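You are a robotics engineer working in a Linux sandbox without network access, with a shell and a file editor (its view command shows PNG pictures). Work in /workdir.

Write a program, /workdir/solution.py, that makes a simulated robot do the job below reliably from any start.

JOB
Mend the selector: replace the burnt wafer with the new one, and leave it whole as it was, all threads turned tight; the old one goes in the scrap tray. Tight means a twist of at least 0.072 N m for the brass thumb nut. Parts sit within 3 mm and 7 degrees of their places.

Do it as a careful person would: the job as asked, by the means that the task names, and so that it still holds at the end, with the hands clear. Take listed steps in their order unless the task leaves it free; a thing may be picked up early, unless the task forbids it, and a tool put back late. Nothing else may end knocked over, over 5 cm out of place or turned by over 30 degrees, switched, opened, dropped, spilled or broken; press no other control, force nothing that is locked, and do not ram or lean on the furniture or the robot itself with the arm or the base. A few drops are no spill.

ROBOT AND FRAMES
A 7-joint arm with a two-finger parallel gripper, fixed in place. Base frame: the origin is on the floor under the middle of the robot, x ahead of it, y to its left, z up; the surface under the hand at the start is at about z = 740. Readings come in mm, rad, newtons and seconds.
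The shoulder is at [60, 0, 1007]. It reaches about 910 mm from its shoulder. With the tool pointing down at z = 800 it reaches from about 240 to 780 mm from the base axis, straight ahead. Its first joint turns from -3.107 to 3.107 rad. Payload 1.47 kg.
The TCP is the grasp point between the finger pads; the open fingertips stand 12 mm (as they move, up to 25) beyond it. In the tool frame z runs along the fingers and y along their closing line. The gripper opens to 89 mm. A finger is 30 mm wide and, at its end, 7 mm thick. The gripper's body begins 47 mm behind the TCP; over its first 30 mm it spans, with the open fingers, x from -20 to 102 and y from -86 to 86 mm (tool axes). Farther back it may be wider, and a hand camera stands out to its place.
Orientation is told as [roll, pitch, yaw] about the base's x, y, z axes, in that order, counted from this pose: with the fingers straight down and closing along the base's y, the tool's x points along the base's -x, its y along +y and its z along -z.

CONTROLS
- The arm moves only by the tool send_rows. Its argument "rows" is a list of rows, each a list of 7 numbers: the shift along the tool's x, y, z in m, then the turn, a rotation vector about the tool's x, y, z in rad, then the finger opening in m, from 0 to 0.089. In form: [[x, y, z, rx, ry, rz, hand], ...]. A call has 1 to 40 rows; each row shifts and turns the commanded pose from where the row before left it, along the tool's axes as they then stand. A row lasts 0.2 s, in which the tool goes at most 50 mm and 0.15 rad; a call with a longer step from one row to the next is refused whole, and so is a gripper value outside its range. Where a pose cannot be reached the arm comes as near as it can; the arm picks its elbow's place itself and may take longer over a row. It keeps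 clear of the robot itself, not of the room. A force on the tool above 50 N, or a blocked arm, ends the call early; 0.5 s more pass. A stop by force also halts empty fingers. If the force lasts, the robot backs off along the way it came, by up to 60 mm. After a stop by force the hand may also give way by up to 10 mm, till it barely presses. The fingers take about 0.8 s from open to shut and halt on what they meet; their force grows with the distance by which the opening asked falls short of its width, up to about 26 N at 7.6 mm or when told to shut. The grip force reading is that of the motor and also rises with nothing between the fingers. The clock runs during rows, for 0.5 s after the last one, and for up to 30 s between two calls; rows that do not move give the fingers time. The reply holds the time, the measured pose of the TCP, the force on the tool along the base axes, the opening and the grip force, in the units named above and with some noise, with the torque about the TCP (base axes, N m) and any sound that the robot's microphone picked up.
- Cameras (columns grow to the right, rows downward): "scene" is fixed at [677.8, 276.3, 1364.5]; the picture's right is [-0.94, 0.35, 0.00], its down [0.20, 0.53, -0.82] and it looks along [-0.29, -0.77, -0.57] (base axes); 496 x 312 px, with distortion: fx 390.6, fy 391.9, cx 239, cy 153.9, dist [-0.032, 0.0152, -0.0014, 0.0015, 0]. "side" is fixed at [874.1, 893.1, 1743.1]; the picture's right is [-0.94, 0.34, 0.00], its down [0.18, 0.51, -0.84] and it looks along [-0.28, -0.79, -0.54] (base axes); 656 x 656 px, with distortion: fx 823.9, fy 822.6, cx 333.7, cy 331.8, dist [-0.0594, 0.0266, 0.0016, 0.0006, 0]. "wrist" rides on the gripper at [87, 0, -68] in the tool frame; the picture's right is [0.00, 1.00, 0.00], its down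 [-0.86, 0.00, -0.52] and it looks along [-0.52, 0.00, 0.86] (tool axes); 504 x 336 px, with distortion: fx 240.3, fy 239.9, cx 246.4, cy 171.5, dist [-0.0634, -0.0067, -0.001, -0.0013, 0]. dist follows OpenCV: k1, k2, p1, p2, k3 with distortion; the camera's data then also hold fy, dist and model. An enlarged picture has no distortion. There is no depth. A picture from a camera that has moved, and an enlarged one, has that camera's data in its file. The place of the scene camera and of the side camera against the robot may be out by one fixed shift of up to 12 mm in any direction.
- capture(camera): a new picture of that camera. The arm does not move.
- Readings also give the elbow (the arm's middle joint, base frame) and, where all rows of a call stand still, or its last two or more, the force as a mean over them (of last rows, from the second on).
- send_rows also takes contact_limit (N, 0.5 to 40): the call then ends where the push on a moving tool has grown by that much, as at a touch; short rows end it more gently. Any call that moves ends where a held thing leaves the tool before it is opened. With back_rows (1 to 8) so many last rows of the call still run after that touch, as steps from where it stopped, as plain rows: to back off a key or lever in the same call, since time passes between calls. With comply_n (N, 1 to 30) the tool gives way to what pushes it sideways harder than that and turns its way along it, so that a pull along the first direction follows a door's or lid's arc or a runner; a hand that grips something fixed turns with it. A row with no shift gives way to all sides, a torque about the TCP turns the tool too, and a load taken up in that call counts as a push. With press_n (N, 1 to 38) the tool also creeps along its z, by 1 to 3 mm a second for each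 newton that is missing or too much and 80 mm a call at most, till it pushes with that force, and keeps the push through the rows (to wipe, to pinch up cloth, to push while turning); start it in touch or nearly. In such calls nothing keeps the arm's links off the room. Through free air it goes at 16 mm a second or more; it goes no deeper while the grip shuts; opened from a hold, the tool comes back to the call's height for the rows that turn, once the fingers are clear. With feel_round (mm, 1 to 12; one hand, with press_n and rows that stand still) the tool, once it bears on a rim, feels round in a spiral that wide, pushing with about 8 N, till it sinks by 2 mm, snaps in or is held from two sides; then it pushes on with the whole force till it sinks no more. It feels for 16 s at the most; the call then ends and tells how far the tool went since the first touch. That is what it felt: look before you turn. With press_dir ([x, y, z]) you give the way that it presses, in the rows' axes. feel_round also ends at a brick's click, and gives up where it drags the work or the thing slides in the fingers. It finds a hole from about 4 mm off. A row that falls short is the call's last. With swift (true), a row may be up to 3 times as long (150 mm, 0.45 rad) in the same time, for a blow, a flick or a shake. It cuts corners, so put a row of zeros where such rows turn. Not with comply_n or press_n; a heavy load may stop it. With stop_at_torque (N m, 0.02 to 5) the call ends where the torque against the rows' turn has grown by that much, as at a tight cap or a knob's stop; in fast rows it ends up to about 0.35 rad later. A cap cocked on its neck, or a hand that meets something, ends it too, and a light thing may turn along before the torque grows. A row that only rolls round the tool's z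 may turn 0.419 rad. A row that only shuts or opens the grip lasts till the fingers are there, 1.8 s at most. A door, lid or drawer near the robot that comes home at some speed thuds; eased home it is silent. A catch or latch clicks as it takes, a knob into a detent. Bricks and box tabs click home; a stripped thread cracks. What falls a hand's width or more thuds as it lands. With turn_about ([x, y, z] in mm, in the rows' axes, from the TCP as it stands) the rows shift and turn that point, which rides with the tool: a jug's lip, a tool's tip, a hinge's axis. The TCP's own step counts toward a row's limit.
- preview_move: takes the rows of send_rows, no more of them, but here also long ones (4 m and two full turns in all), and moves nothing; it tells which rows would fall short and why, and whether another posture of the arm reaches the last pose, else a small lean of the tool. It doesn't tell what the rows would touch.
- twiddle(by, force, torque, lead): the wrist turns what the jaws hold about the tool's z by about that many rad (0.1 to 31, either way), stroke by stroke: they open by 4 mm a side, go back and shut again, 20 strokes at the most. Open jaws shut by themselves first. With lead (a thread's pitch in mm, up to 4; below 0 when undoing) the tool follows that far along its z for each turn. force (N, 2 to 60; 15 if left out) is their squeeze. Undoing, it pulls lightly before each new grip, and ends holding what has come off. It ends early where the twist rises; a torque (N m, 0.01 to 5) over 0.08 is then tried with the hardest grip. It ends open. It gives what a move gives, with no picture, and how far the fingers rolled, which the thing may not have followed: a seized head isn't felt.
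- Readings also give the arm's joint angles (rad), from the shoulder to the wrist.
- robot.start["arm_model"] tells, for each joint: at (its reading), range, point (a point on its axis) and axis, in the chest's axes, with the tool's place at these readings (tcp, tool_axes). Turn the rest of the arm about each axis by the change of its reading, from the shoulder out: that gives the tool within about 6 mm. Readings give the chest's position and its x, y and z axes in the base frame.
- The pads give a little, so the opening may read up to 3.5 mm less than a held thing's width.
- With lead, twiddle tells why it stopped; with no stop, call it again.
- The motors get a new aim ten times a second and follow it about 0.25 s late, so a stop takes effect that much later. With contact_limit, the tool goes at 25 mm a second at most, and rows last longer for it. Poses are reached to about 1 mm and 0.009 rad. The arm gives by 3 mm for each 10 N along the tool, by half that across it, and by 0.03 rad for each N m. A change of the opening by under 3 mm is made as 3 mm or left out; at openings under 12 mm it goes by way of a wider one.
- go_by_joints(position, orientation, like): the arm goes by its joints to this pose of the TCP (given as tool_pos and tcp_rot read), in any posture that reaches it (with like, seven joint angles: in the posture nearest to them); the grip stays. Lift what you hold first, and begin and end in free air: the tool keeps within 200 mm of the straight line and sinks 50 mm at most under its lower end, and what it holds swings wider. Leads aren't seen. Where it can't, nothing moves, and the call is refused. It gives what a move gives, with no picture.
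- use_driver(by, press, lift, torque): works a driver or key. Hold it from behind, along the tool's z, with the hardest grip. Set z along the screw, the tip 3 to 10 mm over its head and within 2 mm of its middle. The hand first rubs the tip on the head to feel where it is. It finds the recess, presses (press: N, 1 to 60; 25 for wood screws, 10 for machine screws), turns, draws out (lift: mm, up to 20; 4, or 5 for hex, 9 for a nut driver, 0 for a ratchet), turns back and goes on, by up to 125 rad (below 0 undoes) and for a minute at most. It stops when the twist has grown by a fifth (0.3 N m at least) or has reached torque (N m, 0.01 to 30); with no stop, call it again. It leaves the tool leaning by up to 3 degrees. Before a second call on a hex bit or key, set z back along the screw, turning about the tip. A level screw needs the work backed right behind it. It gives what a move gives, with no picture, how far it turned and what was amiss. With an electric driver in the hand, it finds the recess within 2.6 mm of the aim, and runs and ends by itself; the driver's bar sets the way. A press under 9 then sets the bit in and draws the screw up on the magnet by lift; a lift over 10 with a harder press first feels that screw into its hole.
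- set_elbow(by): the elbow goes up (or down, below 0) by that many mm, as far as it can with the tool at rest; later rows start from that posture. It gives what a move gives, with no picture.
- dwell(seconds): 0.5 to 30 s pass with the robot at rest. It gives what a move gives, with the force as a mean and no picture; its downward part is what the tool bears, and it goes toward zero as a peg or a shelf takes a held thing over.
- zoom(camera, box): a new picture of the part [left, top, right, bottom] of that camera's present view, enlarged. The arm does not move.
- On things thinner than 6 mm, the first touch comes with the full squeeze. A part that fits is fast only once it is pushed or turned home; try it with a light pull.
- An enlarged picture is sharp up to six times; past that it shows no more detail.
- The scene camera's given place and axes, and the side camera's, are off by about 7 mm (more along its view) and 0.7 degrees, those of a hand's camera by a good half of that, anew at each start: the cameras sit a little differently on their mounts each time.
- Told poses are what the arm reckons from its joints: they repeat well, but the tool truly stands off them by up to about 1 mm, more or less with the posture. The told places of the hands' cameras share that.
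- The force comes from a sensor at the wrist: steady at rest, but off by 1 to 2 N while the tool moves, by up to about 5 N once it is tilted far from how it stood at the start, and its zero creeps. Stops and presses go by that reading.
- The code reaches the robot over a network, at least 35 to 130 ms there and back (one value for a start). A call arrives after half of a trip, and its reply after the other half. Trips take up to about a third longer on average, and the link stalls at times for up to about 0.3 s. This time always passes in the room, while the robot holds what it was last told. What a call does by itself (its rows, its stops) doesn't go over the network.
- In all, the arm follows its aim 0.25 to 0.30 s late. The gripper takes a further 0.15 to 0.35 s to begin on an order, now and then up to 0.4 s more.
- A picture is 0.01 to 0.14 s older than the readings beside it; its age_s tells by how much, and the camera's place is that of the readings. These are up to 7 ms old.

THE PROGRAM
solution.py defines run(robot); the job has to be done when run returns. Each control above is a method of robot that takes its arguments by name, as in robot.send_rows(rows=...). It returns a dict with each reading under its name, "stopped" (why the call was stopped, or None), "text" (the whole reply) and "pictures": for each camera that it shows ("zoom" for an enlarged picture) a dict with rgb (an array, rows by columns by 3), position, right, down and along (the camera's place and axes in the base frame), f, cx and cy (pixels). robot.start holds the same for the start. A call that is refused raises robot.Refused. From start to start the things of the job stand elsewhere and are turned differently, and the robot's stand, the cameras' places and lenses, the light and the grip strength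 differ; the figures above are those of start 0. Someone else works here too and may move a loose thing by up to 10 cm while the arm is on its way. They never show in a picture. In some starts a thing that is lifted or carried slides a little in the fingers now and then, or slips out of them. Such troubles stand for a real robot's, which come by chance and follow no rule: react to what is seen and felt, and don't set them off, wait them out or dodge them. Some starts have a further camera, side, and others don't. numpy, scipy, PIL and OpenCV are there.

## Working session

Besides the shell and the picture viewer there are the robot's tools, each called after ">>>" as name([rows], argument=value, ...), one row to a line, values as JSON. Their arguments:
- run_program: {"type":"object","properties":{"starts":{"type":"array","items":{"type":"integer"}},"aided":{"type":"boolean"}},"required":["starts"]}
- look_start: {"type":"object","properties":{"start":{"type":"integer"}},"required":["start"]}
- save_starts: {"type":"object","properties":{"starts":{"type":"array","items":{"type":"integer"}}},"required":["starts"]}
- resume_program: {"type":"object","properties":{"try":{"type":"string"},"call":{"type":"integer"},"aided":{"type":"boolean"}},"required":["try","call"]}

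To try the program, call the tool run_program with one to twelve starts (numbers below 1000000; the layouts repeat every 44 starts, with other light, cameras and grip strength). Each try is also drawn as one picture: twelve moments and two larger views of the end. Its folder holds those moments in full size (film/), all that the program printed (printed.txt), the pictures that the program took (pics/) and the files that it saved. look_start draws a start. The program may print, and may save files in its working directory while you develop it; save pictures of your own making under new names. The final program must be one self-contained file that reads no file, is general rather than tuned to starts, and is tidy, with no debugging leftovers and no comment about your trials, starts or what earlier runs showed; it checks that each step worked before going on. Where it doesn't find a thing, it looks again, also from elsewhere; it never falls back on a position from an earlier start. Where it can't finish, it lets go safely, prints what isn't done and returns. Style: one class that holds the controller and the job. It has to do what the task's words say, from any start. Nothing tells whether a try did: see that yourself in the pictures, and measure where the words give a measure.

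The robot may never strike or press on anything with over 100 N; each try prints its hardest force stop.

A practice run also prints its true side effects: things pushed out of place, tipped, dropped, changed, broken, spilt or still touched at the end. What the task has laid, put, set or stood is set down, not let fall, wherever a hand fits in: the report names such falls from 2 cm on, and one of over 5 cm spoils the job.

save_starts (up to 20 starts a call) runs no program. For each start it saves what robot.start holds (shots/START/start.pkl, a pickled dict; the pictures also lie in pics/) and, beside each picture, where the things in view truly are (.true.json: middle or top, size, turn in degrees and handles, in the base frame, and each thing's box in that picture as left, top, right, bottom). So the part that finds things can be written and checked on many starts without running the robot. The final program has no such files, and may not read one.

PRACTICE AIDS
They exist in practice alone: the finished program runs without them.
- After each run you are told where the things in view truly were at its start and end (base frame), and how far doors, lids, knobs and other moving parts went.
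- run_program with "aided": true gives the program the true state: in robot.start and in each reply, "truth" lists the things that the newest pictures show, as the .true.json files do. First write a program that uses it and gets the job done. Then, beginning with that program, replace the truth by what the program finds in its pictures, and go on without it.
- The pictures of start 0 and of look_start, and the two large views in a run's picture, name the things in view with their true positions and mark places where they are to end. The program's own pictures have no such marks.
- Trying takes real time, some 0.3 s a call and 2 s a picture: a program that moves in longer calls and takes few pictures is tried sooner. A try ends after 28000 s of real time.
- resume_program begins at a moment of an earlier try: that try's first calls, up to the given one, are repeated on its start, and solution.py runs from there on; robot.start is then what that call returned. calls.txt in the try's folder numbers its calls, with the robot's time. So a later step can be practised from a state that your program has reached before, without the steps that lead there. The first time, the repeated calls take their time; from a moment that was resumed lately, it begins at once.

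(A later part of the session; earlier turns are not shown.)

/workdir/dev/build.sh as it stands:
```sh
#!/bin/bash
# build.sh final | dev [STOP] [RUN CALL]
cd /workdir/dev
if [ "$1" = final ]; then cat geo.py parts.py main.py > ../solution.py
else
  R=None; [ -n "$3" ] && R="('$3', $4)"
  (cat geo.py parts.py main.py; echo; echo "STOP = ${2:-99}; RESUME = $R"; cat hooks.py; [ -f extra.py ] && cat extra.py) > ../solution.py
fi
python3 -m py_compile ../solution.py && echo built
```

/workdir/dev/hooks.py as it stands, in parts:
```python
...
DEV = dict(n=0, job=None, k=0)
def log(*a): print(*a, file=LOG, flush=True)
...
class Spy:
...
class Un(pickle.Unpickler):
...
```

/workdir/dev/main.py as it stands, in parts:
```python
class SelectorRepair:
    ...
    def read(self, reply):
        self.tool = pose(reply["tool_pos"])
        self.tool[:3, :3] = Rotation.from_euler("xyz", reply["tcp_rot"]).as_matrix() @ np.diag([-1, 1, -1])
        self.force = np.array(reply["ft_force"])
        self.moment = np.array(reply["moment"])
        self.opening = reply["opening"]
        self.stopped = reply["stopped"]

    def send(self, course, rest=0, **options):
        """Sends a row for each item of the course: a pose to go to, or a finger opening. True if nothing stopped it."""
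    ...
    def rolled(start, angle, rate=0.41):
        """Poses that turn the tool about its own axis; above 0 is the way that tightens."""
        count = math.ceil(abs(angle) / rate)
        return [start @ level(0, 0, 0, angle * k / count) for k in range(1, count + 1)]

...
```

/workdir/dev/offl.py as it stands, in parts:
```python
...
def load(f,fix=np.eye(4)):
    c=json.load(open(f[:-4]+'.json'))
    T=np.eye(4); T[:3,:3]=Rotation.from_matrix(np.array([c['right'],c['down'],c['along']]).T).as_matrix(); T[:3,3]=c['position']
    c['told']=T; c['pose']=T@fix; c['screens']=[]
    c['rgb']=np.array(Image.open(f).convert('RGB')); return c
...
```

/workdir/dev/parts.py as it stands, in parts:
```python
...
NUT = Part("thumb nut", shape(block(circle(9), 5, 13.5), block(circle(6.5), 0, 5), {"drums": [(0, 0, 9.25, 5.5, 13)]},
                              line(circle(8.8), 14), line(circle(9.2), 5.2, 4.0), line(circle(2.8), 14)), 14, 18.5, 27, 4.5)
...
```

>>> resume_program(try="016_start19", call=131, aided=true)

```text
start 19: the program ran to its end; ended at 667 s after 159 calls; force stops 0; side effects: none; picture: runs/018_start19/film.png
truly, at the start (base frame, mm): switch spacer middle [500.0, -313.0, 783.0], turned -135.0 degrees; switch spacer middle [500.0, -313.0, 807.0], turned -135.0 degrees; switch spacer middle [500.0, -313.0, 831.0], turned -135.0 degrees; green wafer middle [477.0, -336.0, 795.0], turned -135.0 degrees; new wafer middle [259.0, -361.0, 765.0], turned -139.0 degrees; scale plate middle [477.0, -336.0, 842.0], turned -135.0 degrees; brass thumb nut middle [500.0, -313.0, 852.0], turned -135.0 degrees; brass thumb nut middle [455.0, -359.0, 852.0], turned -135.0 degrees; selector knob middle [477.0, -336.0, 858.0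], turned -135.0 degrees; burnt wafer middle [477.0, -336.0, 819.0], turned -135.0 degrees; scrap top [592.0, -170.0, 744.0], turned -166.0 degrees; parking board middle [325.0, -437.0, 751.0], turned -139.0 degrees
truly, at the end (base frame, mm): switch spacer middle [500.0, -314.0, 783.0], turned -135.0 degrees; switch spacer middle [455.0, -359.0, 783.0], turned -135.0 degrees; switch spacer middle [500.0, -314.0, 807.0], turned -135.0 degrees; switch spacer middle [455.0, -359.0, 807.0], turned -135.0 degrees; switch spacer middle [455.0, -358.0, 831.0], turned -135.0 degrees; switch spacer middle [500.0, -314.0, 831.0], turned -135.0 degrees; green wafer middle [477.0, -336.0, 795.0], turned -135.0 degrees; new wafer middle [478.0, -336.0, 819.0], turned -135.0 degrees; scale plate middle [478.0, -336.0, 842.0], turned -135.0 degrees; brass thumb nut middle [455.0, -359.0, 852.0], turned 175.0 degrees; brass thumb nut middle [500.0, -314.0, 852.0], turned -161.0 degrees; selector knob middle [477.0, -336.0, 858.0], turned -134.0 degrees; burnt wafer middle [592.0, -170.0, 747.0], turned -135.0 degrees; scrap top [592.0, -170.0, 744.0], turned -166.0 degrees; selector base middle [477.0, -336.0, 800.0], turned -135.0 degrees; scrap tray middle [592.0, -170.0, 752.0], turned -166.0 degrees
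```

```bash
cd /workdir; cat runs/018_start19/log.txt | cut -c1-250; cat runs/018_start19/printed.txt | head -20 | cut -c1-300
```

```text
== STEP 9 install [('spacer', -32)] at call 131 cpu 0
132 t330 move<travel<look_closely (84.50 -205.20 90.60 | 0.0 0.2 -0.1) F0.0,0.1,0.0  Mz0.000 o26.5/0 j7 1.16 
    133 FIT look_closely<install spacer (84.21 -204.44 0.00 | 0.0 0.0 0.0) q0.83 hand [ 0.14  0.15 90.52] [-0.02 -0.13  0.11]
134 t332 move<travel<reach_for (83.93 -203.93 51.40 | -0.2 0.0 -0.0) F0.2,-0.1,0.1  Mz0.000 o26.5/0 j7 1.28 
135 t334 move<reach_for<take (83.79 -204.64 30.70 | -0.1 0.0 -0.0) F0.1,0.1,-0.2  Mz0.000 o26.5/0 j7 1.43 
136 t336 grip<close_on<take (83.79 -204.64 30.70 | -0.1 0.0 -0.0) F-0.1,0.2,-0.2 m-0.1 Mz0.000 o12.0/28 j7 1.43 
137 t337 move<install (83.58 -203.86 42.40 | -0.1 -0.1 -0.0) F-0.1,0.2,-0.3  Mz0.000 o12.0/28 j7 1.33 
138 t340 move<travel<lower_onto (-32.91 0.51 156.80 | -0.1 0.0 -0.0) F0.1,0.1,-0.3  Mz0.000 o12.0/28 j7 2.07 
    139 FIT measure_held<lower_onto<install spacer (-32.75 0.73 126.05 | -0.1 -0.0 -0.1) q0.63 hand [-0.    0.32 30.7 ] [-0.  0. -0.]
140 t341 move<lower_onto<install (-31.57 0.29 151.20 | -0.1 -0.1 -0.0) F-0.1,0.2,0.1  Mz0.000 o12.0/28 j7 2.07 
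141 t343 move<lower_onto<install (-32.07 0.36 145.10 | -0.1 0.0 -0.0) F-0.3,-0.3,0.3  Mz0.010 o12.0/28 j7 2.08 row 6: the force on the tool changed by as much as was asked; th
142 t348 lower_onto<install (-32.28 0.01 112.40 | -0.1 -0.3 -0.1) F-0.2,-0.5,0.8 m3.4 Mz0.000 o12.0/28 j7 2.10 row 3: it sank and bears again, or is held from two sides; the c
      TEXT the tool went since the first touch: [-0.3, 0.4, -32.6]
143 t349 grip<let_go<install (-32.28 0.01 112.40 | -0.1 -0.3 -0.1) F-0.1,-0.1,-0.2 m0.1 Mz0.000 o26.5/0 j7 2.10 
144 t351 move<travel<check_selector (-10.36 -0.74 169.80 | -0.1 0.0 -0.0) F0.0,0.0,-0.1  Mz0.000 o26.5/0 j7 2.00 
    145 FIT check_selector<install selector (0.26 0.25 0.00 | 0.0 0.0 -0.0) q0.76 hand [ 10.41  -0.37 169.65] [ 0.03  0.05 -0.02]
== STEP 10 install [('spacer', 32)] at call 145 cpu 1
146 t353 move<travel<look_closely (-84.93 -205.16 89.80 | -0.1 0.0 -0.0) F0.0,0.0,-0.2  Mz0.000 o26.5/0 j7 1.59 
    147 FIT look_closely<install spacer (-85.55 -203.29 0.00 | 0.0 0.0 0.0) q0.83 hand [-0.41 -0.98 89.75] [0.06 0.04 0.04]
148 t355 move<travel<reach_for (-85.91 -203.32 51.40 | 0.0 -0.2 -0.0) F0.0,0.0,0.0  Mz0.000 o26.5/0 j7 1.68 
149 t358 move<reach_for<take (-86.13 -203.53 30.70 | 0.1 -0.2 -0.0) F0.1,-0.1,0.1  Mz0.010 o26.5/0 j7 1.62 
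150 t359 grip<close_on<take (-86.06 -203.60 30.70 | 0.1 -0.2 -0.0) F-0.1,-0.1,0.0 m0.0 Mz0.010 o12.0/28 j7 1.62 
151 t360 move<install (-85.70 -203.25 42.80 | 0.0 -0.2 -0.0) F-0.1,0.1,-0.2  Mz0.010 o12.0/28 j7 1.68 
152 t363 move<travel<lower_onto (30.65 -0.25 157.20 | 0.1 -0.2 -0.0) F0.1,0.2,0.0  Mz0.010 o12.0/28 j7 1.93 
    153 FIT measure_held<lower_onto<install spacer (31.51 0.45 126.29 | 0.1 -0.2 -0.1) q0.57 hand [ 0.32  0.22 30.7 ] [ 0.  0. -0.]
    153 FIT measure_held<lower_onto<install spacer (31.35 0.60 125.74 | 0.2 -1.8 -0.1) q0.65 hand [ 0.16  0.07 31.24] [ 0.13 -1.58  0.  ]
154 t365 move<lower_onto<install (32.63 0.03 151.80 | -0.1 1.5 0.1) F-0.1,0.1,0.0  Mz0.010 o12.0/28 j7 1.90 
155 t367 move<lower_onto<install (32.28 0.24 145.30 | -0.1 1.5 0.1) F-0.1,-0.4,0.1  Mz0.010 o12.0/28 j7 1.91 row 6: the force on the tool changed by as much as was asked; th
156 t372 lower_onto<install (31.29 -0.61 112.30 | -0.0 1.3 0.1) F-0.1,0.1,0.4 m3.2 Mz0.010 o12.0/28 j7 1.93 row 3: it sank and bears again, or is held from two sides; the c
      TEXT the tool went since the first touch: [-0.2, 1.5, -32.8]
157 t373 grip<let_go<install (31.36 -0.54 112.30 | -0.0 1.3 0.1) F-0.1,-0.1,0.0 m0.2 Mz0.010 o26.5/0 j7 1.93 
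158 t374 move<travel<check_selector (-10.29 0.32 169.70 | 0.2 -0.1 0.1) F0.0,0.1,0.0  Mz0.010 o26.5/0 j7 1.98 
    159 FIT check_selector<install selector (-0.09 0.18 0.00 | 0.0 0.0 -0.0) q0.74 hand [  9.77   1.27 169.48] [-0.26  0.1  -0.06]
== STEP 11 install [('scale plate', 0)] at call 159 cpu 1
160 t377 move<travel<look_closely (0.21 -204.76 82.40 | 0.0 -0.1 -0.0) F-0.1,0.0,0.0  Mz0.010 o67.6/0 j7 1.37 
    161 FIT look_closely<install scale plate (0.10 -204.82 0.00 | 0.0 0.0 -0.2) q0.95 hand [-0.39  0.85 82.4 ] [-0.05  0.07 -0.15]
162 t380 move<travel<reach_for (-0.29 -204.55 35.70 | 0.0 -0.1 -0.1) F0.0,0.1,0.1  Mz0.000 o67.6/0 j7 1.55 
163 t382 move<reach_for<take (-0.43 -204.26 22.80 | 0.0 -0.1 -0.1) F0.1,-0.1,0.0  Mz0.010 o67.6/0 j7 1.94 
164 t383 grip<close_on<take (-0.43 -204.26 22.80 | 0.0 -0.1 -0.1) F0.1,-0.0,0.1 m0.1 Mz0.010 o52.0/28 j7 1.94 
165 t385 move<install (-0.43 -204.83 35.10 | 0.0 0.0 -0.0) F-0.1,0.1,-0.6  Mz0.010 o52.0/27 j7 1.94 
166 t387 move<travel<lower_onto (-0.95 0.45 155.60 | 0.1 0.1 -0.2) F-0.1,0.1,-0.7  Mz0.010 o52.0/28 j7 2.05 
    167 FIT measure_held<lower_onto<install scale plate (-0.84 0.92 132.58 | 0.1 0.1 0.3) q0.92 hand [-0.12  0.04 22.8 ] [0.   0.07 0.49]
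168 t389 move<lower_onto<install (0.25 0.65 149.10 | 0.1 0.1 -0.6) F0.0,0.1,-0.6  Mz0.000 o52.0/28 j7 2.06 
169 t392 move<lower_onto<install (0.25 -0.05 134.20 | 0.1 0.1 -0.6) F-0.1,0.1,-0.7  Mz0.010 o52.0/27 j7 2.07 
170 t394 move<lower_onto<install (-0.53 0.02 123.10 | 0.1 0.3 -0.6) F1.0,-2.0,4.0  Mz0.040 o52.0/28 j7 2.08 
171 t396 grip<let_go<install (-0.46 0.09 123.10 | 0.1 0.4 -0.6) F0.1,-0.1,0.2 m0.1 Mz0.010 o67.6/0 j7 2.07 
172 t398 move<travel<check_selector (-10.57 0.18 169.80 | 0.3 0.1 -0.0) F0.0,0.0,0.0  Mz0.010 o67.6/0 j7 2.03 
    173 FIT check_selector<install selector (-0.39 0.58 0.00 | 0.0 0.0 -0.1) q0.76 hand [ 10.41   1.16 169.79] [-0.31 -0.06 -0.03]
== STEP 12 install [('thumb nut', -32)] at call 173 cpu 1
174 t401 move<travel<look_closely (0.06 -134.90 89.20 | -0.0 0.1 -0.0) F-0.1,-0.1,0.1  Mz0.010 o27.6/0 j7 1.90 
    175 FIT look_closely<install thumb nut (1.07 -134.20 0.00 | 0.0 0.0 0.0) q0.58 hand [ 0.82  0.29 89.31] [-0.06 -0.07 -0.01]
176 t403 move<travel<reach_for (0.98 -133.70 47.20 | -0.0 0.1 -0.0) F-0.1,-0.1,0.0  Mz0.010 o27.6/0 j7 2.06 
177 t405 move<reach_for<take (0.49 -133.77 29.00 | 0.1 0.1 -0.0) F-0.1,0.2,0.0  Mz0.010 o27.6/0 j7 2.13 
178 t406 grip<close_on<take (0.56 -133.70 29.20 | 0.1 0.1 -0.0) F0.1,0.1,0.1 m0.0 Mz0.010 o18.7/28 j7 2.13 
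179 t408 move<install (0.98 -133.84 41.70 | 0.1 0.0 0.1) F0.0,0.1,-0.2  Mz0.010 o18.7/28 j7 2.08 
180 t410 move<travel<lower_onto (-32.28 0.29 155.60 | 0.3 -0.1 -0.0) F-0.0,-0.1,-0.2  Mz0.010 o18.7/28 j7 2.08 
    181 FIT measure_held<lower_onto<install thumb nut (-32.52 0.92 126.31 | 0.4 -0.1 -0.0) q0.66 hand [-0.18  0.04 29.2 ] [-0.  0.  0.]
182 t412 move<lower_onto<install (-32.00 0.01 149.60 | 0.3 0.0 -0.0) F0.1,0.1,-0.1  Mz0.010 o18.7/28 j7 2.08 
183 t414 move<lower_onto<install (-31.86 -0.41 141.40 | 0.3 0.0 -0.0) F0.0,0.0,-0.2  Mz0.010 o18.7/28 j7 2.09 
184 t415 move<lower_onto<install (-32.07 -0.49 139.00 | 0.3 0.0 -0.0) F-0.8,-0.6,-0.4  Mz0.020 o18.7/28 j7 2.09 row 5: the force on the tool changed by as much as was asked; th
185 t417 grip<let_go<install (-31.50 0.08 138.80 | 0.3 0.0 -0.0) F0.0,0.3,-0.2 m-0.1 Mz0.010 o26.8/0 j7 2.09 
186 t420 screw_on<install (-32.49 0.22 139.10 | -0.3 0.2 -111.5) F-0.1,0.2,-0.3  Mz0.010 o26.8/0 j7 -1.93 
187 t421 screw_on<install (-32.14 0.01 139.10 | -0.1 0.1 -111.6) F0.3,-0.3,2.0  Mz0.020 o18.7/28 j7 -1.93 
188 t425 screw_on<install (-32.63 -0.06 138.50 | 0.0 0.3 -50.1) F-1.5,-1.9,2.9 m2.8 Mz0.020 o18.7/28 j7 2.88 
189 t426 screw_on<install (-32.56 -0.13 138.50 | 0.0 0.3 -50.0) F-2.0,2.8,-4.9 m-5.0 Mz0.020 o18.7/28 j7 2.88 
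190 t430 screw_on<install (-31.85 0.29 138.80 | -0.2 0.1 -111.7) F0.2,0.1,-0.4  Mz0.010 o26.8/0 j7 -1.92 
191 t432 screw_on<install (-32.00 -0.13 138.70 | -0.2 0.1 -111.7) F0.4,-0.6,2.2  Mz0.020 o18.7/28 j7 -1.92 
192 t436 screw_on<install (-32.56 -0.13 138.00 | -0.1 0.3 -50.0) F-0.8,-0.8,2.7 m2.8 Mz0.020 o18.7/28 j7 2.88 
193 t440 screw_on<install (-32.06 1.07 138.10 | -0.4 0.1 -111.4) F0.0,0.3,0.0  Mz0.020 o26.8/0 j7 -1.93 
194 t442 screw_on<install (-31.85 0.15 137.90 | -0.3 0.0 -112.0) F0.4,-0.5,2.1  Mz0.010 o18.7/28 j7 -1.92 
195 t446 screw_on<install (-32.70 0.29 137.40 | -0.1 0.3 -50.0) F-1.3,-2.3,3.3 m3.3 Mz0.020 o18.7/28 j7 2.89 
196 t450 screw_on<install (-32.06 0.93 137.80 | 0.0 0.0 -111.5) F-0.2,0.2,0.2  Mz0.010 o26.8/0 j7 -1.92 
197 t451 screw_on<install (-31.71 0.72 137.30 | -0.1 0.0 -111.5) F0.2,-0.5,2.2  Mz0.010 o18.7/28 j7 -1.92 
198 t455 screw_on<install (-32.84 0.29 136.50 | 0.0 0.4 -50.0) F-2.0,1.6,2.2 m2.6 Mz-0.010 o18.7/28 j7 2.89 
199 t459 screw_on<install (-31.85 0.43 136.80 | -0.4 0.0 -111.4) F-0.1,-0.1,0.2  Mz0.010 o26.8/0 j7 -1.92 
200 t460 screw_on<install (-32.07 0.36 136.80 | 0.1 -0.2 -111.5) F1.1,-1.1,3.8  Mz0.010 o18.7/28 j7 -1.92 
201 t465 screw_on<install (-32.70 0.15 136.30 | -0.2 0.3 -49.9) F-1.3,-1.7,3.2 m2.9 Mz0.010 o18.7/28 j7 2.89 
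202 t469 screw_on<install (-32.28 0.43 135.80 | -0.3 0.1 -111.7) F0.1,-0.0,0.0  Mz0.010 o26.8/0 j7 -1.92 
203 t470 screw_on<install (-32.00 0.29 135.80 | -0.2 0.1 -111.9) F0.6,-0.4,2.4  Mz0.030 o18.7/28 j7 -1.91 
204 t474 screw_on<install (-32.91 0.36 135.00 | -0.1 -0.1 -49.6) F-1.6,-1.8,0.4 m0.8 Mz0.000 o18.7/28 j7 2.90 
205 t478 screw_on<install (-32.07 0.36 135.50 | -0.3 0.1 -111.6) F-0.1,-0.1,0.2  Mz0.020 o26.8/0 j7 -1.92 
206 t480 screw_on<install (-32.07 -0.06 134.50 | -0.3 0.1 -111.7) F0.1,-0.1,2.3  Mz0.030 o18.7/28 j7 -1.91 
207 t488 screw_on<install (-32.56 -0.27 133.90 | -0.1 0.3 -49.4) F-0.7,0.0,-0.1 m0.0 Mz0.000 o18.7/28 j7 2.89 
208 t492 screw_on<install (-32.42 0.29 134.30 | 0.0 0.1 -111.6) F0.1,0.2,-0.2  Mz0.010 o26.8/0 j7 -1.91 
209 t494 screw_on<install (-32.00 0.43 134.30 | -0.1 0.1 -111.5) F-0.0,-0.4,2.1  Mz0.010 o18.7/28 j7 -1.92 
210 t497 screw_on<install (-31.50 -0.20 134.30 | 0.1 0.1 177.8) F0.4,0.6,0.6  Mz-0.020 o18.7/28 j7 -0.74 row 9: the torque grew by the amount asked; the commanded pose i
211 t498 screw_on<install (-31.50 -0.20 134.30 | 0.1 0.1 177.9) F0.0,0.0,-0.2 m0.2 Mz0.000 o18.7/28 j7 -0.74 
212 t499 screw_on<install (-31.43 -0.27 134.30 | 0.1 0.1 175.6) F0.1,0.2,-0.1 m0.1 Mz0.030 o18.7/27 j7 -0.70 
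213 t501 screw_on<install (-31.43 -0.27 134.30 | 0.1 0.1 173.5) F-0.1,-0.1,0.2 m0.2 Mz0.030 o18.7/28 j7 -0.67 
214 t502 screw_on<install (-31.50 -0.34 134.30 | 0.1 0.1 171.1) F-0.1,-0.2,0.0 m0.1 Mz0.030 o18.7/28 j7 -0.63 
215 t504 screw_on<install (-31.50 -0.34 134.30 | 0.1 0.0 168.9) F0.1,-0.5,0.1 m0.1 Mz0.040 o18.7/28 j7 -0.59 
216 t505 screw_on<install (-31.50 -0.34 134.30 | 0.2 0.0 166.7) F-0.1,-0.1,0.1 m0.1 Mz0.040 o18.7/28 j7 -0.56 
217 t507 screw_on<install (-31.50 -0.34 134.30 | 0.2 0.0 164.4) F-0.0,-0.1,0.2 m0.1 Mz0.030 o18.7/28 j7 -0.52 
218 t508 grip<screw_on<install (-31.50 -0.34 134.30 | 0.2 0.0 164.4) F-0.2,-0.1,0.0 m-0.0 Mz0.010 o26.8/0 j7 -0.52 
219 t513 move<travel<check_selector (-9.93 -0.17 169.50 | -0.1 0.2 0.1) F0.2,-0.1,-0.1  Mz0.010 o26.8/0 j7 2.02 
    220 FIT check_selector<install selector (-0.28 0.36 0.00 | 0.0 0.0 0.0) q0.76 hand [ 10.35  -0.06 169.59] [ 0.03 -0.21 -0.1 ]
== STEP 13 install [('thumb nut', 32)] at call 220 cpu 1
221 t516 move<travel<look_closely (-59.83 -135.28 89.20 | -0.2 0.0 0.1) F-0.3,0.0,-0.4  Mz0.010 o26.8/0 j7 2.03 
    222 FIT look_closely<install thumb nut (-60.17 -134.60 0.00 | 0.0 0.0 0.0) q0.58 hand [-0.5  -0.45 89.05] [ 0.2  -0.03 -0.05]
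223 t518 move<travel<reach_for (-60.75 -134.64 47.80 | -0.2 0.1 0.1) F-0.0,-0.3,0.0  Mz0.010 o26.8/0 j7 2.19 
224 t520 move<reach_for<take (-59.76 -134.64 30.10 | -0.2 0.1 0.1) F-0.0,-0.1,-0.2  Mz0.010 o26.8/0 j7 2.24 
225 t522 grip<close_on<take (-59.76 -134.64 30.20 | -0.2 0.1 0.1) F0.1,-0.0,-0.1 m-0.2 Mz0.010 o18.5/28 j7 2.24 
226 t523 move<install (-60.11 -134.85 42.20 | -0.2 0.1 0.1) F-0.0,-0.1,-0.2  Mz0.010 o18.5/27 j7 2.20 
227 t525 move<travel<lower_onto (32.28 0.24 156.30 | -0.2 0.0 0.1) F-0.1,-0.4,-0.4  Mz0.010 o18.5/28 j7 1.92 
    228 FIT measure_held<lower_onto<install thumb nut (31.88 0.62 126.14 | -0.2 0.0 0.1) q0.72 hand [-0.54  0.18 30.2 ] [-0.  0.  0.]
229 t527 move<lower_onto<install (32.42 0.24 150.50 | -0.2 0.1 0.1) F0.1,-0.1,-0.3  Mz0.010 o18.5/27 j7 1.92 
230 t529 move<lower_onto<install (32.35 -0.26 144.10 | -0.2 0.1 0.1) F-0.4,-0.6,-0.3  Mz0.010 o18.5/28 j7 1.92 row 6: the force on the tool changed by as much as was asked; th
231 t536 lower_onto<install (32.21 -0.96 139.20 | 0.8 0.3 0.4) F-0.0,-0.1,0.1 m7.1 Mz0.010 o18.5/28 j7 1.91 row 3: it sank and bears again, or is held from two sides; the c
      TEXT the tool went since the first touch: [-0.4, 0.2, -0.6]
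232 t538 grip<let_go<install (32.14 -1.03 139.20 | 0.8 0.3 0.4) F0.1,-0.1,-0.2 m-0.3 Mz0.010 o26.8/0 j7 1.91 
233 t541 screw_on<install (32.35 -0.26 138.50 | 0.0 -0.2 -118.4) F0.0,0.0,0.0  Mz0.010 o26.8/0 j7 -1.94 
234 t542 screw_on<install (31.86 -0.04 138.60 | 0.0 -0.2 -118.5) F-0.1,-0.6,2.1  Mz0.020 o18.5/28 j7 -1.94 
235 t546 screw_on<install (31.57 -0.18 138.10 | -0.1 0.2 -56.6) F-0.6,0.4,0.1 m0.8 Mz-0.010 o18.5/28 j7 2.83 
236 t547 screw_on<install (31.57 -0.18 138.10 | -0.1 0.2 -56.5) F-0.9,4.0,-7.7 m-7.3 Mz0.010 o18.5/28 j7 2.83 
237 t551 screw_on<install (32.49 -0.26 138.60 | -0.3 0.0 -118.4) F0.1,-0.0,0.1  Mz0.010 o26.8/0 j7 -1.94 
238 t553 screw_on<install (31.78 -0.68 138.50 | -0.2 -0.1 -118.5) F1.0,-1.6,3.7  Mz0.000 o18.5/28 j7 -1.94 
239 t557 screw_on<install (31.71 -0.61 138.00 | 0.2 0.2 -56.7) F0.1,-0.2,2.7 m2.7 Mz0.010 o18.5/27 j7 2.83 
240 t561 screw_on<install (32.07 0.31 138.10 | -0.3 -0.1 -118.4) F0.1,-0.1,-0.2  Mz0.000 o26.8/0 j7 -1.94 
241 t562 screw_on<install (32.07 -0.11 137.90 | -0.3 -0.1 -118.5) F0.8,-1.4,3.8  Mz0.020 o18.5/28 j7 -1.94 
242 t566 screw_on<install (31.36 -0.11 137.20 | -0.1 0.3 -56.5) F-2.5,1.3,1.5 m1.6 Mz-0.010 o18.5/28 j7 2.82 
243 t570 screw_on<install (31.79 0.03 136.90 | -0.2 0.0 -118.3) F0.2,0.2,-0.1  Mz-0.010 o26.8/0 j7 -1.94 
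244 t572 screw_on<install (31.86 -0.18 136.70 | -0.2 -0.1 -118.4) F0.5,-0.8,2.2  Mz-0.010 o18.5/28 j7 -1.94 
245 t576 screw_on<install (31.43 -0.18 135.60 | -0.1 0.2 -56.3) F-0.1,0.1,0.0 m0.4 Mz-0.010 o18.5/28 j7 2.83 
246 t580 screw_on<install (32.56 -0.33 136.70 | -0.2 0.2 -118.2) F0.4,-0.3,-0.4  Mz0.000 o26.8/0 j7 -1.94 
247 t581 screw_on<install (32.14 0.24 136.40 | 0.0 0.1 -118.3) F0.1,-0.0,2.3  Mz0.010 o18.7/28 j7 -1.94 
248 t585 screw_on<install (31.29 0.24 135.50 | -0.2 0.2 -56.8) F-1.8,2.1,2.2 m2.1 Mz0.020 o18.5/28 j7 2.84 
249 t589 screw_on<install (32.07 -0.40 135.30 | -0.3 0.1 -118.4) F0.0,0.0,-0.1  Mz0.010 o26.8/0 j7 -1.93 
250 t591 screw_on<install (32.14 -0.04 135.10 | 0.1 -0.2 -118.4) F0.2,-0.5,2.2  Mz0.010 o18.7/28 j7 -1.94 
251 t594 screw_on<install (31.43 -0.18 134.30 | -0.1 0.2 -56.8) F-0.6,-0.8,2.7 m2.5 Mz0.020 o18.5/28 j7 2.84 
252 t598 screw_on<install (32.00 0.24 135.20 | -0.3 -0.1 -118.5) F0.2,-0.4,-0.2  Mz0.010 o26.8/0 j7 -1.94 
253 t600 screw_on<install (32.00 0.10 135.20 | -0.2 -0.1 -118.6) F1.2,-1.6,3.3  Mz0.020 o18.7/28 j7 -1.93 
254 t608 screw_on<install (31.43 -0.18 134.40 | 0.0 0.3 -56.4) F-2.2,1.3,1.9 m1.9 Mz0.010 o18.5/28 j7 2.82 
255 t612 screw_on<install (32.63 -0.68 134.40 | -0.3 0.0 -118.1) F0.8,-0.1,-0.3  Mz0.000 o26.8/0 j7 -1.94 
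256 t614 screw_on<install (31.93 0.31 134.30 | 0.1 -0.2 -118.2) F0.4,-1.2,3.7  Mz0.020 o18.7/28 j7 -1.94 
257 t616 screw_on<install (32.56 -0.61 133.80 | 0.1 -0.3 169.8) F-0.5,-0.5,0.2  Mz0.010 o18.5/29 j7 -0.75 row 10: the torque grew by the amount asked; the commanded pose 
258 t618 screw_on<install (32.56 -0.61 133.80 | 0.1 -0.3 169.8) F0.1,0.4,-0.2 m-0.1 Mz0.010 o18.5/28 j7 -0.75 
259 t619 screw_on<install (32.56 -0.61 133.80 | 0.1 -0.3 167.8) F0.2,0.1,-0.1 m-0.2 Mz0.020 o18.5/28 j7 -0.72 
260 t620 screw_on<install (32.56 -0.75 133.80 | 0.1 -0.3 165.5) F0.1,-0.0,-0.2 m-0.2 Mz0.020 o18.5/28 j7 -0.69 
261 t622 screw_on<install (32.56 -0.75 133.80 | 0.1 -0.3 163.2) F0.2,-0.5,-0.2 m-0.2 Mz0.030 o18.5/28 j7 -0.65 
262 t623 screw_on<install (32.56 -0.75 133.80 | 0.1 -0.3 161.1) F-0.0,-0.1,-0.2 m-0.0 Mz0.040 o18.5/28 j7 -0.62 
263 t625 screw_on<install (32.49 -0.82 133.80 | 0.1 -0.3 158.4) F0.3,-0.0,-0.1 m0.0 Mz0.040 o18.5/28 j7 -0.57 
264 t626 screw_on<install (32.49 -0.82 133.80 | 0.1 -0.3 156.4) F0.3,-0.3,-0.2 m-0.2 Mz0.040 o18.5/28 j7 -0.54 
265 t628 grip<screw_on<install (32.49 -0.82 133.80 | 0.1 -0.3 156.4) F0.0,0.1,-0.3 m-0.3 Mz0.010 o26.8/0 j7 -0.54 
266 t633 move<travel<check_selector (-10.07 0.53 169.90 | -0.1 0.0 0.2) F0.3,-0.3,-0.5  Mz0.000 o26.8/0 j7 1.97 
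    267 FIT check_selector<install selector (-0.10 0.12 0.00 | 0.0 0.0 0.0) q0.75 hand [ 10.04   0.69 170.12] [ 0.06 -0.01 -0.21]
== STEP 14 install [('knob', 0)] at call 267 cpu 2
268 t636 move<travel<look_closely (60.87 -135.01 90.30 | -0.1 0.0 0.3) F0.2,-0.1,-0.3  Mz0.010 o39.5/0 j7 1.54 
    269 FIT look_closely<install knob (59.40 -134.38 0.00 | 0.0 0.0 -0.3) q0.60 hand [-1.27 -0.26 90.16] [ 0.07 -0.03 -0.51]
270 t638 move<travel<reach_for (59.39 -133.67 53.50 | -0.1 0.0 -0.2) F-0.1,0.0,-0.2  Mz0.010 o39.5/0 j7 1.81 
271 t640 move<reach_for<take (59.46 -134.02 30.40 | -0.1 0.0 -0.2) F0.1,-0.1,-0.4  Mz0.000 o39.5/0 j7 1.91 
272 t642 grip<close_on<take (59.46 -134.02 30.50 | 0.0 0.0 -0.2) F0.1,-0.3,0.0 m-0.1 Mz0.000 o23.7/28 j7 1.91 
273 t643 move<install (59.60 -134.59 41.90 | -0.1 0.0 -0.2) F0.1,-0.1,-0.5  Mz0.000 o23.7/28 j7 1.88 
274 t645 move<travel<lower_onto (-0.32 0.51 162.20 | 0.1 0.0 -0.0) F0.1,-0.1,-0.4  Mz0.000 o23.7/28 j7 2.00 
    275 FIT measure_held<lower_onto<install knob (-0.06 0.94 131.89 | 0.1 0.1 -0.8) q0.68 hand [-0.03  0.03 30.5 ] [ 0.    0.   -0.84]
276 t647 move<lower_onto<install (0.11 -0.48 156.30 | 0.1 0.1 1.0) F0.3,0.1,-0.2  Mz0.000 o23.7/28 j7 1.99 
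277 t648 move<lower_onto<install (-0.39 0.02 148.60 | 0.1 0.0 1.0) F0.1,-0.8,0.2  Mz0.010 o23.7/27 j7 1.99 
278 t652 move<lower_onto<install (-0.53 0.02 139.40 | 0.1 0.0 1.0) F0.6,-2.0,3.8  Mz0.000 o23.7/28 j7 2.00 
279 t653 press_home<install (-0.53 0.02 139.30 | 0.1 0.0 1.0) F1.1,-3.7,7.6 m7.7 Mz0.010 o23.7/28 j7 2.00 
280 t655 press_home<install (-0.60 -0.05 139.30 | 0.1 -0.1 1.0) F1.4,-4.7,9.6 m9.7 Mz0.010 o23.7/28 j7 2.00 
281 t656 press_home<install (-0.67 0.02 139.20 | 0.2 -0.1 1.0) F2.0,-6.6,13.5 m13.6 Mz0.010 o23.7/28 j7 2.00 
282 t658 press_home<install (-0.67 0.02 139.20 | 0.2 -0.1 1.0) F2.2,-7.5,15.6 m15.6 Mz0.000 o23.7/28 j7 2.00 
283 t659 press_home<install (-0.67 0.02 139.10 | 0.2 -0.2 1.0) F2.7,-9.3,19.3 m19.3 Mz0.000 o23.7/28 j7 2.00 
284 t661 press_home<install (-0.88 -0.19 138.10 | 0.1 -0.2 1.0) F2.7,-9.5,19.5 m19.6 Mz0.000 o23.7/28 j7 2.00 
285 t662 press_home<install (-0.67 -0.55 136.90 | -0.0 -0.2 1.0) F3.3,-10.8,21.0 m21.2 Mz0.020 o23.7/28 j7 2.00 
      TEXT heard: snap
286 t664 press_home<install (-0.67 -0.55 136.90 | 0.0 -0.1 1.1) F2.7,-12.4,23.6 m23.8 Mz0.000 o23.7/28 j7 2.00 
287 t664 press_home<install (-0.60 -0.62 136.90 | 0.1 0.0 1.0) F0.4,-0.4,0.1  Mz0.010 o23.7/28 j7 2.00 
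288 t666 grip<let_go<install (-0.60 -0.62 136.90 | 0.1 0.0 1.0) F0.4,0.1,-0.3 m-0.2 Mz0.010 o39.5/0 j7 2.00 
289 t667 move<travel<check_selector (-10.92 0.25 170.60 | 0.0 0.0 0.5) F0.2,0.1,-0.3  Mz0.000 o39.5/0 j7 2.00 
    290 FIT check_selector<install selector (-0.07 0.26 0.00 | 0.0 0.0 -0.1) q0.71 hand [ 10.59   0.49 170.79] [-0.02  0.02 -0.53]
== END 290 offset [-2.17 -1.91 -3.67] [-0.19 -0.14 -0.23] selector [ 477.31 -336.76  740.  ]
```

View /workdir/runs/018_start19/film.png

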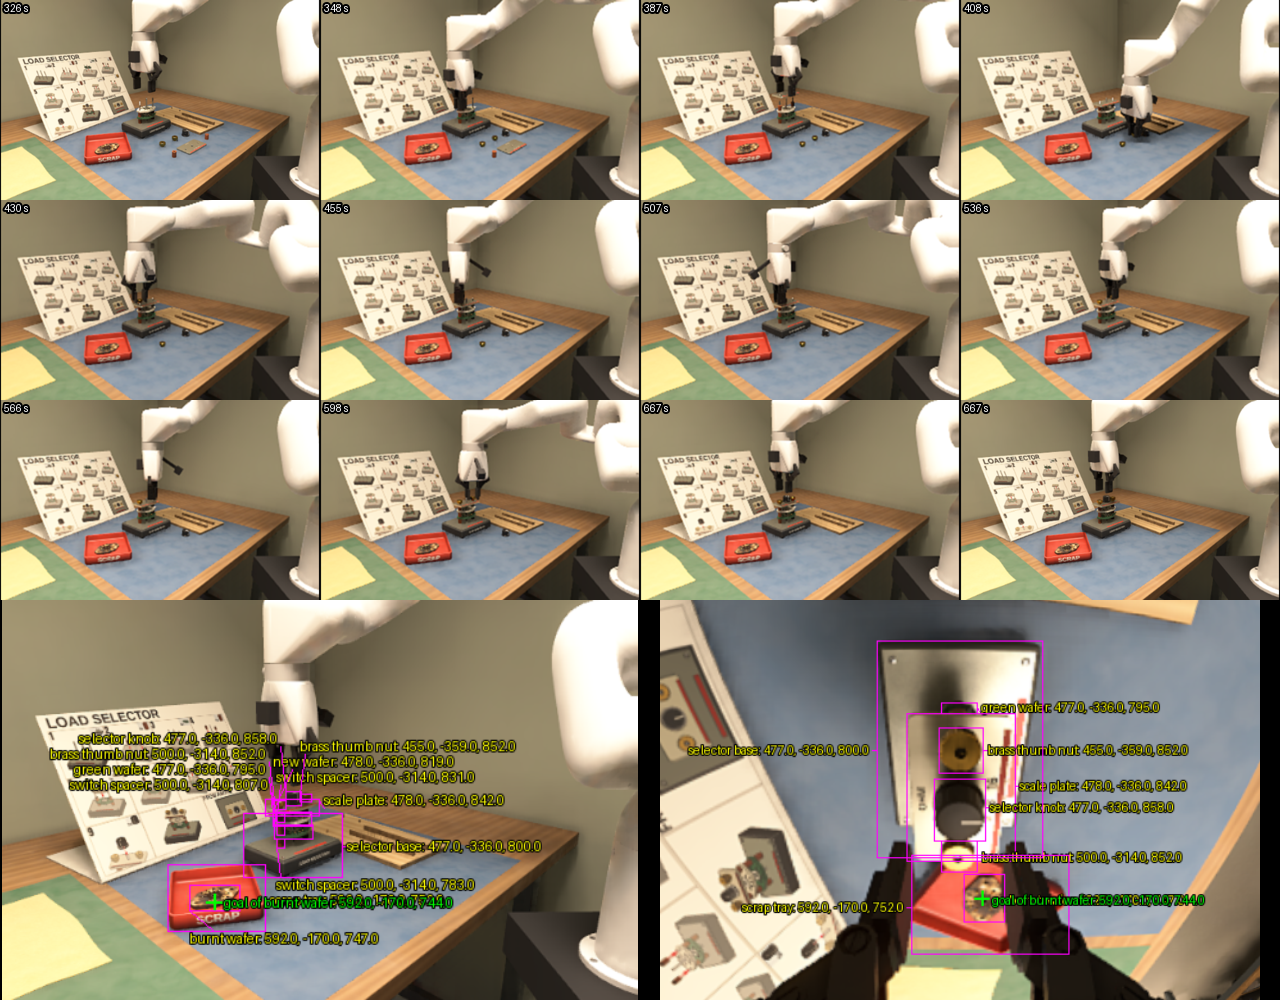

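```bash
cd /workdir; sed -n '205,212p' runs/018_start19/calls.txt; cat > dev/extra.py <<'E'
def run(robot):
    spy = Spy(robot)
    st = Un(open('/workdir/runs/018_start19/state_173.pkl', 'rb')).load()
    job = SelectorRepair.__new__(SelectorRepair); job.__dict__.update(st['job']); job.robot = spy; job.read(robot.start); DEV['n'] = 209; DEV['job'] = job
    job.aim = job.tool; job.hand = 0
    job.send(job.rolled(job.aim, 0.6), rest=3)
    for k in range(40):
        job.send(job.rolled(job.aim, 0.08), rest=3)
        if abs(job.moment[2]) > 0.5: break
E
dev/build.sh dev
```

```text
205 478.5 s send_rows
206 480.1 s send_rows
207 488.2 s send_rows
208 492.3 s send_rows
209 493.9 s send_rows
210 496.6 s send_rows
211 497.9 s send_rows
212 499.3 s send_rows
built
```

>>> resume_program(try="018_start19", call=209, aided=true)

```text
start 19: the program ran to its end; ended at 554 s after 41 calls; force stops 0; side effects: ls nut1 is still touched; picture: runs/019_start19/film.png
truly, at the start (base frame, mm): switch spacer middle [500.0, -313.0, 783.0], turned -135.0 degrees; switch spacer middle [500.0, -313.0, 807.0], turned -135.0 degrees; switch spacer middle [500.0, -313.0, 831.0], turned -135.0 degrees; green wafer middle [477.0, -336.0, 795.0], turned -135.0 degrees; new wafer middle [259.0, -361.0, 765.0], turned -139.0 degrees; scale plate middle [477.0, -336.0, 842.0], turned -135.0 degrees; brass thumb nut middle [500.0, -313.0, 852.0], turned -135.0 degrees; brass thumb nut middle [455.0, -359.0, 852.0], turned -135.0 degrees; selector knob middle [477.0, -336.0, 858.0], turned -135.0 degrees; burnt wafer middle [477.0, -336.0, 819.0], turned -135.0 degrees; scrap top [592.0, -170.0, 744.0], turned -166.0 degrees; parking board middle [325.0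, -437.0, 751.0], turned -139.0 degrees
truly, at the end (base frame, mm): switch spacer middle [500.0, -313.0, 783.0], turned -135.0 degrees; switch spacer middle [500.0, -314.0, 807.0], turned -135.0 degrees; switch spacer middle [454.0, -358.0, 831.0], turned -136.0 degrees; switch spacer middle [500.0, -314.0, 831.0], turned -136.0 degrees; green wafer middle [477.0, -336.0, 795.0], turned -135.0 degrees; new wafer middle [478.0, -336.0, 819.0], turned -135.0 degrees; scale plate middle [478.0, -336.0, 842.0], turned -136.0 degrees; brass thumb nut middle [424.0, -199.0, 747.0], turned -163.0 degrees; brass thumb nut middle [500.0, -313.0, 852.0], turned 164.0 degrees; selector knob middle [340.0, -283.0, 750.0], turned -135.0 degrees; burnt wafer middle [592.0, -170.0, 747.0], turned -135.0 degrees; scrap top [592.0, -170.0, 744.0], turned -166.0 degrees; selector base middle [477.0, -336.0, 800.0], turned -135.0 degrees; scrap tray middle [592.0, -170.0, 752.0], turned -166.0 degrees; parking board middle [325.0, -437.0, 751.0], turned -139.0 degrees; selector leaflet middle [739.0, -449.0, 873.0], turned -127.0 degrees
```

```bash
cd /workdir; cat runs/019_start19/log.txt | cut -c1-150; grep -o 'true.*' runs/019_start19/printed.txt | head -3 | cut -c1-200; ls runs/019_start19
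```

```text
210 t496  (-31.71 0.01 134.40 | 0.0 0.0 -146.1) F1.1,-1.1,2.9 m2.8 Mz0.010 o18.7/28 j7 -1.33 
211 t497  (-31.64 -0.06 134.40 | 0.0 0.0 -151.1) F2.3,-2.6,3.6 m3.6 Mz0.030 o18.7/28 j7 -1.25 
212 t498  (-31.64 -0.06 134.40 | 0.1 0.0 -155.5) F2.0,-2.9,3.7 m3.7 Mz0.020 o18.7/28 j7 -1.18 
213 t500  (-31.64 -0.06 134.30 | 0.1 0.0 -159.8) F2.6,-3.5,3.8 m3.9 Mz0.030 o18.7/28 j7 -1.11 
214 t501  (-31.78 -0.20 134.20 | 0.1 0.0 -164.5) F2.5,-2.5,3.3 m3.5 Mz0.020 o18.7/28 j7 -1.03 
215 t503  (-31.86 -0.27 134.20 | 0.2 0.1 -169.0) F2.5,-2.6,3.9 m3.8 Mz0.000 o18.7/28 j7 -0.95 
216 t504  (-31.78 -0.34 134.10 | 0.1 0.1 -173.7) F2.2,-2.6,3.9 m3.8 Mz0.020 o18.7/28 j7 -0.87 
217 t506  (-31.86 -0.41 134.10 | 0.2 0.1 -178.2) F2.3,-3.0,4.2 m4.2 Mz0.020 o18.7/28 j7 -0.80 
218 t507  (-31.86 -0.41 134.00 | 0.2 0.2 177.1) F2.5,-2.5,3.6 m3.6 Mz0.020 o18.7/27 j7 -0.72 
219 t509  (-31.86 -0.56 134.00 | 0.1 0.1 172.4) F2.1,-2.4,4.0 m3.9 Mz0.010 o18.7/28 j7 -0.65 
220 t510  (-31.86 -0.70 134.00 | 0.0 -0.1 168.0) F2.4,-3.1,3.9 m3.9 Mz0.040 o18.7/27 j7 -0.57 
221 t512  (-32.07 -0.63 133.70 | 0.0 0.1 163.2) F1.8,-3.0,3.7 m3.7 Mz0.020 o18.7/28 j7 -0.49 
222 t513  (-32.42 -0.56 133.70 | -0.1 -0.1 158.8) F0.1,-1.6,3.2 m3.2 Mz0.020 o18.5/28 j7 -0.42 
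223 t514  (-32.49 -0.48 133.70 | 0.1 -0.1 154.2) F0.3,-2.5,3.3 m3.1 Mz0.040 o18.5/28 j7 -0.35 
224 t516  (-32.49 -0.48 133.60 | 0.1 -0.1 149.9) F0.3,-2.3,3.4 m3.3 Mz0.090 o18.5/28 j7 -0.27 
225 t517  (-32.56 -0.41 133.60 | 0.0 -0.1 145.3) F-0.1,-2.2,3.0 m3.1 Mz0.020 o18.5/28 j7 -0.20 
226 t519  (-32.49 -0.34 133.60 | 0.1 -0.1 140.9) F-0.2,-1.9,3.2 m3.2 Mz0.060 o18.5/28 j7 -0.13 
227 t520  (-32.42 0.01 133.80 | 0.1 -0.1 136.3) F0.3,-0.4,2.8 m2.7 Mz0.050 o18.5/27 j7 -0.05 
228 t522  (-32.49 0.08 133.80 | 0.1 -0.1 131.5) F-0.3,-2.1,3.2 m3.0 Mz0.080 o18.5/27 j7 0.03 
229 t523  (-32.49 0.22 133.80 | 0.1 -0.1 127.1) F-0.0,-0.6,3.4 m3.2 Mz0.090 o18.5/28 j7 0.10 
230 t524  (-32.56 0.29 133.80 | 0.1 -0.1 122.5) F-0.3,-0.3,2.4 m2.7 Mz0.080 o18.5/28 j7 0.17 
231 t526  (-32.56 0.43 133.70 | 0.1 -0.2 118.0) F0.4,-0.4,3.3 m3.0 Mz0.100 o18.7/28 j7 0.24 
232 t527  (-32.84 0.86 133.50 | -0.0 -0.2 113.2) F0.6,-0.2,2.4 m2.7 Mz0.100 o18.7/28 j7 0.32 
233 t529  (-32.35 -0.06 133.50 | 0.1 -0.3 109.1) F-1.3,1.1,0.1 m0.3 Mz0.070 o18.7/28 j7 0.39 
234 t530  (-32.28 -0.27 133.50 | 0.1 -0.3 104.1) F0.3,-0.1,-0.1 m0.2 Mz0.040 o18.7/28 j7 0.47 
235 t532  (-32.28 -0.13 133.50 | 0.2 -0.3 99.6) F0.1,-0.1,-0.1 m0.0 Mz0.070 o18.7/28 j7 0.55 
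236 t533  (-32.28 0.01 133.50 | 0.0 0.0 95.1) F0.4,-0.6,-0.1 m-0.0 Mz0.080 o18.5/28 j7 0.61 
237 t535  (-32.28 0.01 133.50 | 0.0 0.1 90.5) F0.1,0.1,-0.1 m0.2 Mz0.070 o18.5/28 j7 0.68 
238 t536  (-32.21 0.08 133.40 | 0.0 0.0 86.0) F0.6,-0.5,0.5 m0.2 Mz0.080 o18.7/28 j7 0.76 
239 t538  (-32.14 0.15 133.40 | 0.1 0.0 81.4) F0.5,0.6,-0.2 m-0.1 Mz0.090 o18.7/28 j7 0.83 
240 t539  (-32.07 0.22 133.40 | 0.1 0.0 76.8) F0.8,-0.0,0.6 m0.2 Mz0.060 o18.7/27 j7 0.90 
241 t540  (-32.07 0.08 133.40 | 0.1 0.0 72.3) F0.2,0.2,-0.1 m0.0 Mz0.030 o18.7/28 j7 0.97 
242 t542  (-32.00 0.15 133.40 | 0.1 0.0 67.6) F0.1,-0.1,0.0 m-0.0 Mz0.050 o18.7/28 j7 1.05 
243 t543  (-31.78 0.50 133.30 | 0.1 0.0 63.1) F1.1,0.8,-0.1 m-0.1 Mz0.050 o18.5/28 j7 1.12 
244 t545  (-31.92 0.22 133.30 | 0.1 0.0 58.6) F0.8,-1.6,0.4 m0.1 Mz0.090 o18.5/28 j7 1.19 
245 t546  (-31.78 0.36 133.30 | 0.1 0.1 53.8) F0.4,-0.6,0.0 m0.1 Mz0.100 o18.7/28 j7 1.26 
246 t548  (-31.85 0.15 133.30 | 0.1 0.0 49.3) F0.1,1.2,0.0 m0.1 Mz0.160 o18.7/27 j7 1.34 
247 t549  (-31.71 0.15 133.20 | 0.1 0.0 44.7) F0.7,-0.8,0.0 m-0.1 Mz0.070 o18.7/27 j7 1.41 
248 t551  (-31.43 0.29 133.20 | 0.1 0.0 40.2) F0.3,0.8,-0.1 m-0.0 Mz0.050 o18.7/28 j7 1.48 
249 t552  (-32.07 -0.34 133.30 | 0.0 -0.1 35.5) F0.6,0.6,-0.1 m0.1 Mz0.030 o18.7/27 j7 1.56 
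250 t554  (-32.14 -0.41 133.30 | 0.0 -0.1 30.7) F-0.1,-0.1,-0.2 m0.0 Mz0.030 o18.5/28 j7 1.64 
calls.txt
film
film.png
log.txt
printed.txt
solution.py
```

```bash
cd /workdir; cat > dev/extra.py <<'E'
def run(robot):
    spy = Spy(robot)
    st = Un(open('/workdir/runs/018_start19/state_173.pkl', 'rb')).load()
    job = SelectorRepair.__new__(SelectorRepair); job.__dict__.update(st['job']); job.robot = spy; job.read(robot.start); DEV['n'] = 209; DEV['job'] = job
    job.aim = job.tool; job.hand = 0
    def tr(): log('   NUT', [(t['centre'], t['yaw']) for t in spy.capture(camera='wrist')['truth'] if 'nut' in t['name'] and t['centre'][2] > 800])
    tr()
    for tq in (0.07, 0.1, 0.1, 0.15, 0.2, 0.3):
        o = spy.twiddle(by=6, force=26, torque=tq, lead=0.8); log(tq, o['text'].replace('\n', ' | ')[-420:]); tr()
E
dev/build.sh dev
```

```text
built
```

>>> resume_program(try="018_start19", call=209, aided=true)

```text
start 19: the program ran to its end; ended at 582 s after 13 calls; force stops 0; side effects: none; picture: runs/020_start19/film.png
truly, at the start (base frame, mm): switch spacer middle [500.0, -313.0, 783.0], turned -135.0 degrees; switch spacer middle [500.0, -313.0, 807.0], turned -135.0 degrees; switch spacer middle [500.0, -313.0, 831.0], turned -135.0 degrees; green wafer middle [477.0, -336.0, 795.0], turned -135.0 degrees; new wafer middle [259.0, -361.0, 765.0], turned -139.0 degrees; scale plate middle [477.0, -336.0, 842.0], turned -135.0 degrees; brass thumb nut middle [500.0, -313.0, 852.0], turned -135.0 degrees; brass thumb nut middle [455.0, -359.0, 852.0], turned -135.0 degrees; selector knob middle [477.0, -336.0, 858.0], turned -135.0 degrees; burnt wafer middle [477.0, -336.0, 819.0], turned -135.0 degrees; scrap top [592.0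, -170.0, 744.0], turned -166.0 degrees; parking board middle [325.0, -437.0, 751.0], turned -139.0 degrees
truly, at the end (base frame, mm): switch spacer middle [500.0, -313.0, 783.0], turned -135.0 degrees; switch spacer middle [500.0, -314.0, 807.0], turned -135.0 degrees; switch spacer middle [500.0, -313.0, 831.0], turned -135.0 degrees; green wafer middle [477.0, -336.0, 795.0], turned -135.0 degrees; new wafer middle [478.0, -336.0, 819.0], turned -135.0 degrees; scale plate middle [478.0, -336.0, 842.0], turned -135.0 degrees; brass thumb nut middle [424.0, -199.0, 747.0], turned -163.0 degrees; brass thumb nut middle [500.0, -313.0, 852.0], turned 162.0 degrees; selector knob middle [340.0, -283.0, 750.0], turned -135.0 degrees; burnt wafer middle [592.0, -170.0, 747.0], turned -135.0 degrees; scrap top [592.0, -170.0, 744.0], turned -166.0 degrees; selector base middle [477.0, -336.0, 800.0], turned -135.0 degrees; scrap tray middle [592.0, -170.0, 752.0], turned -166.0 degrees; parking board middle [325.0, -437.0, 751.0], turned -139.0 degrees; selector leaflet middle [739.0, -449.0, 873.0], turned -127.0 degrees
```

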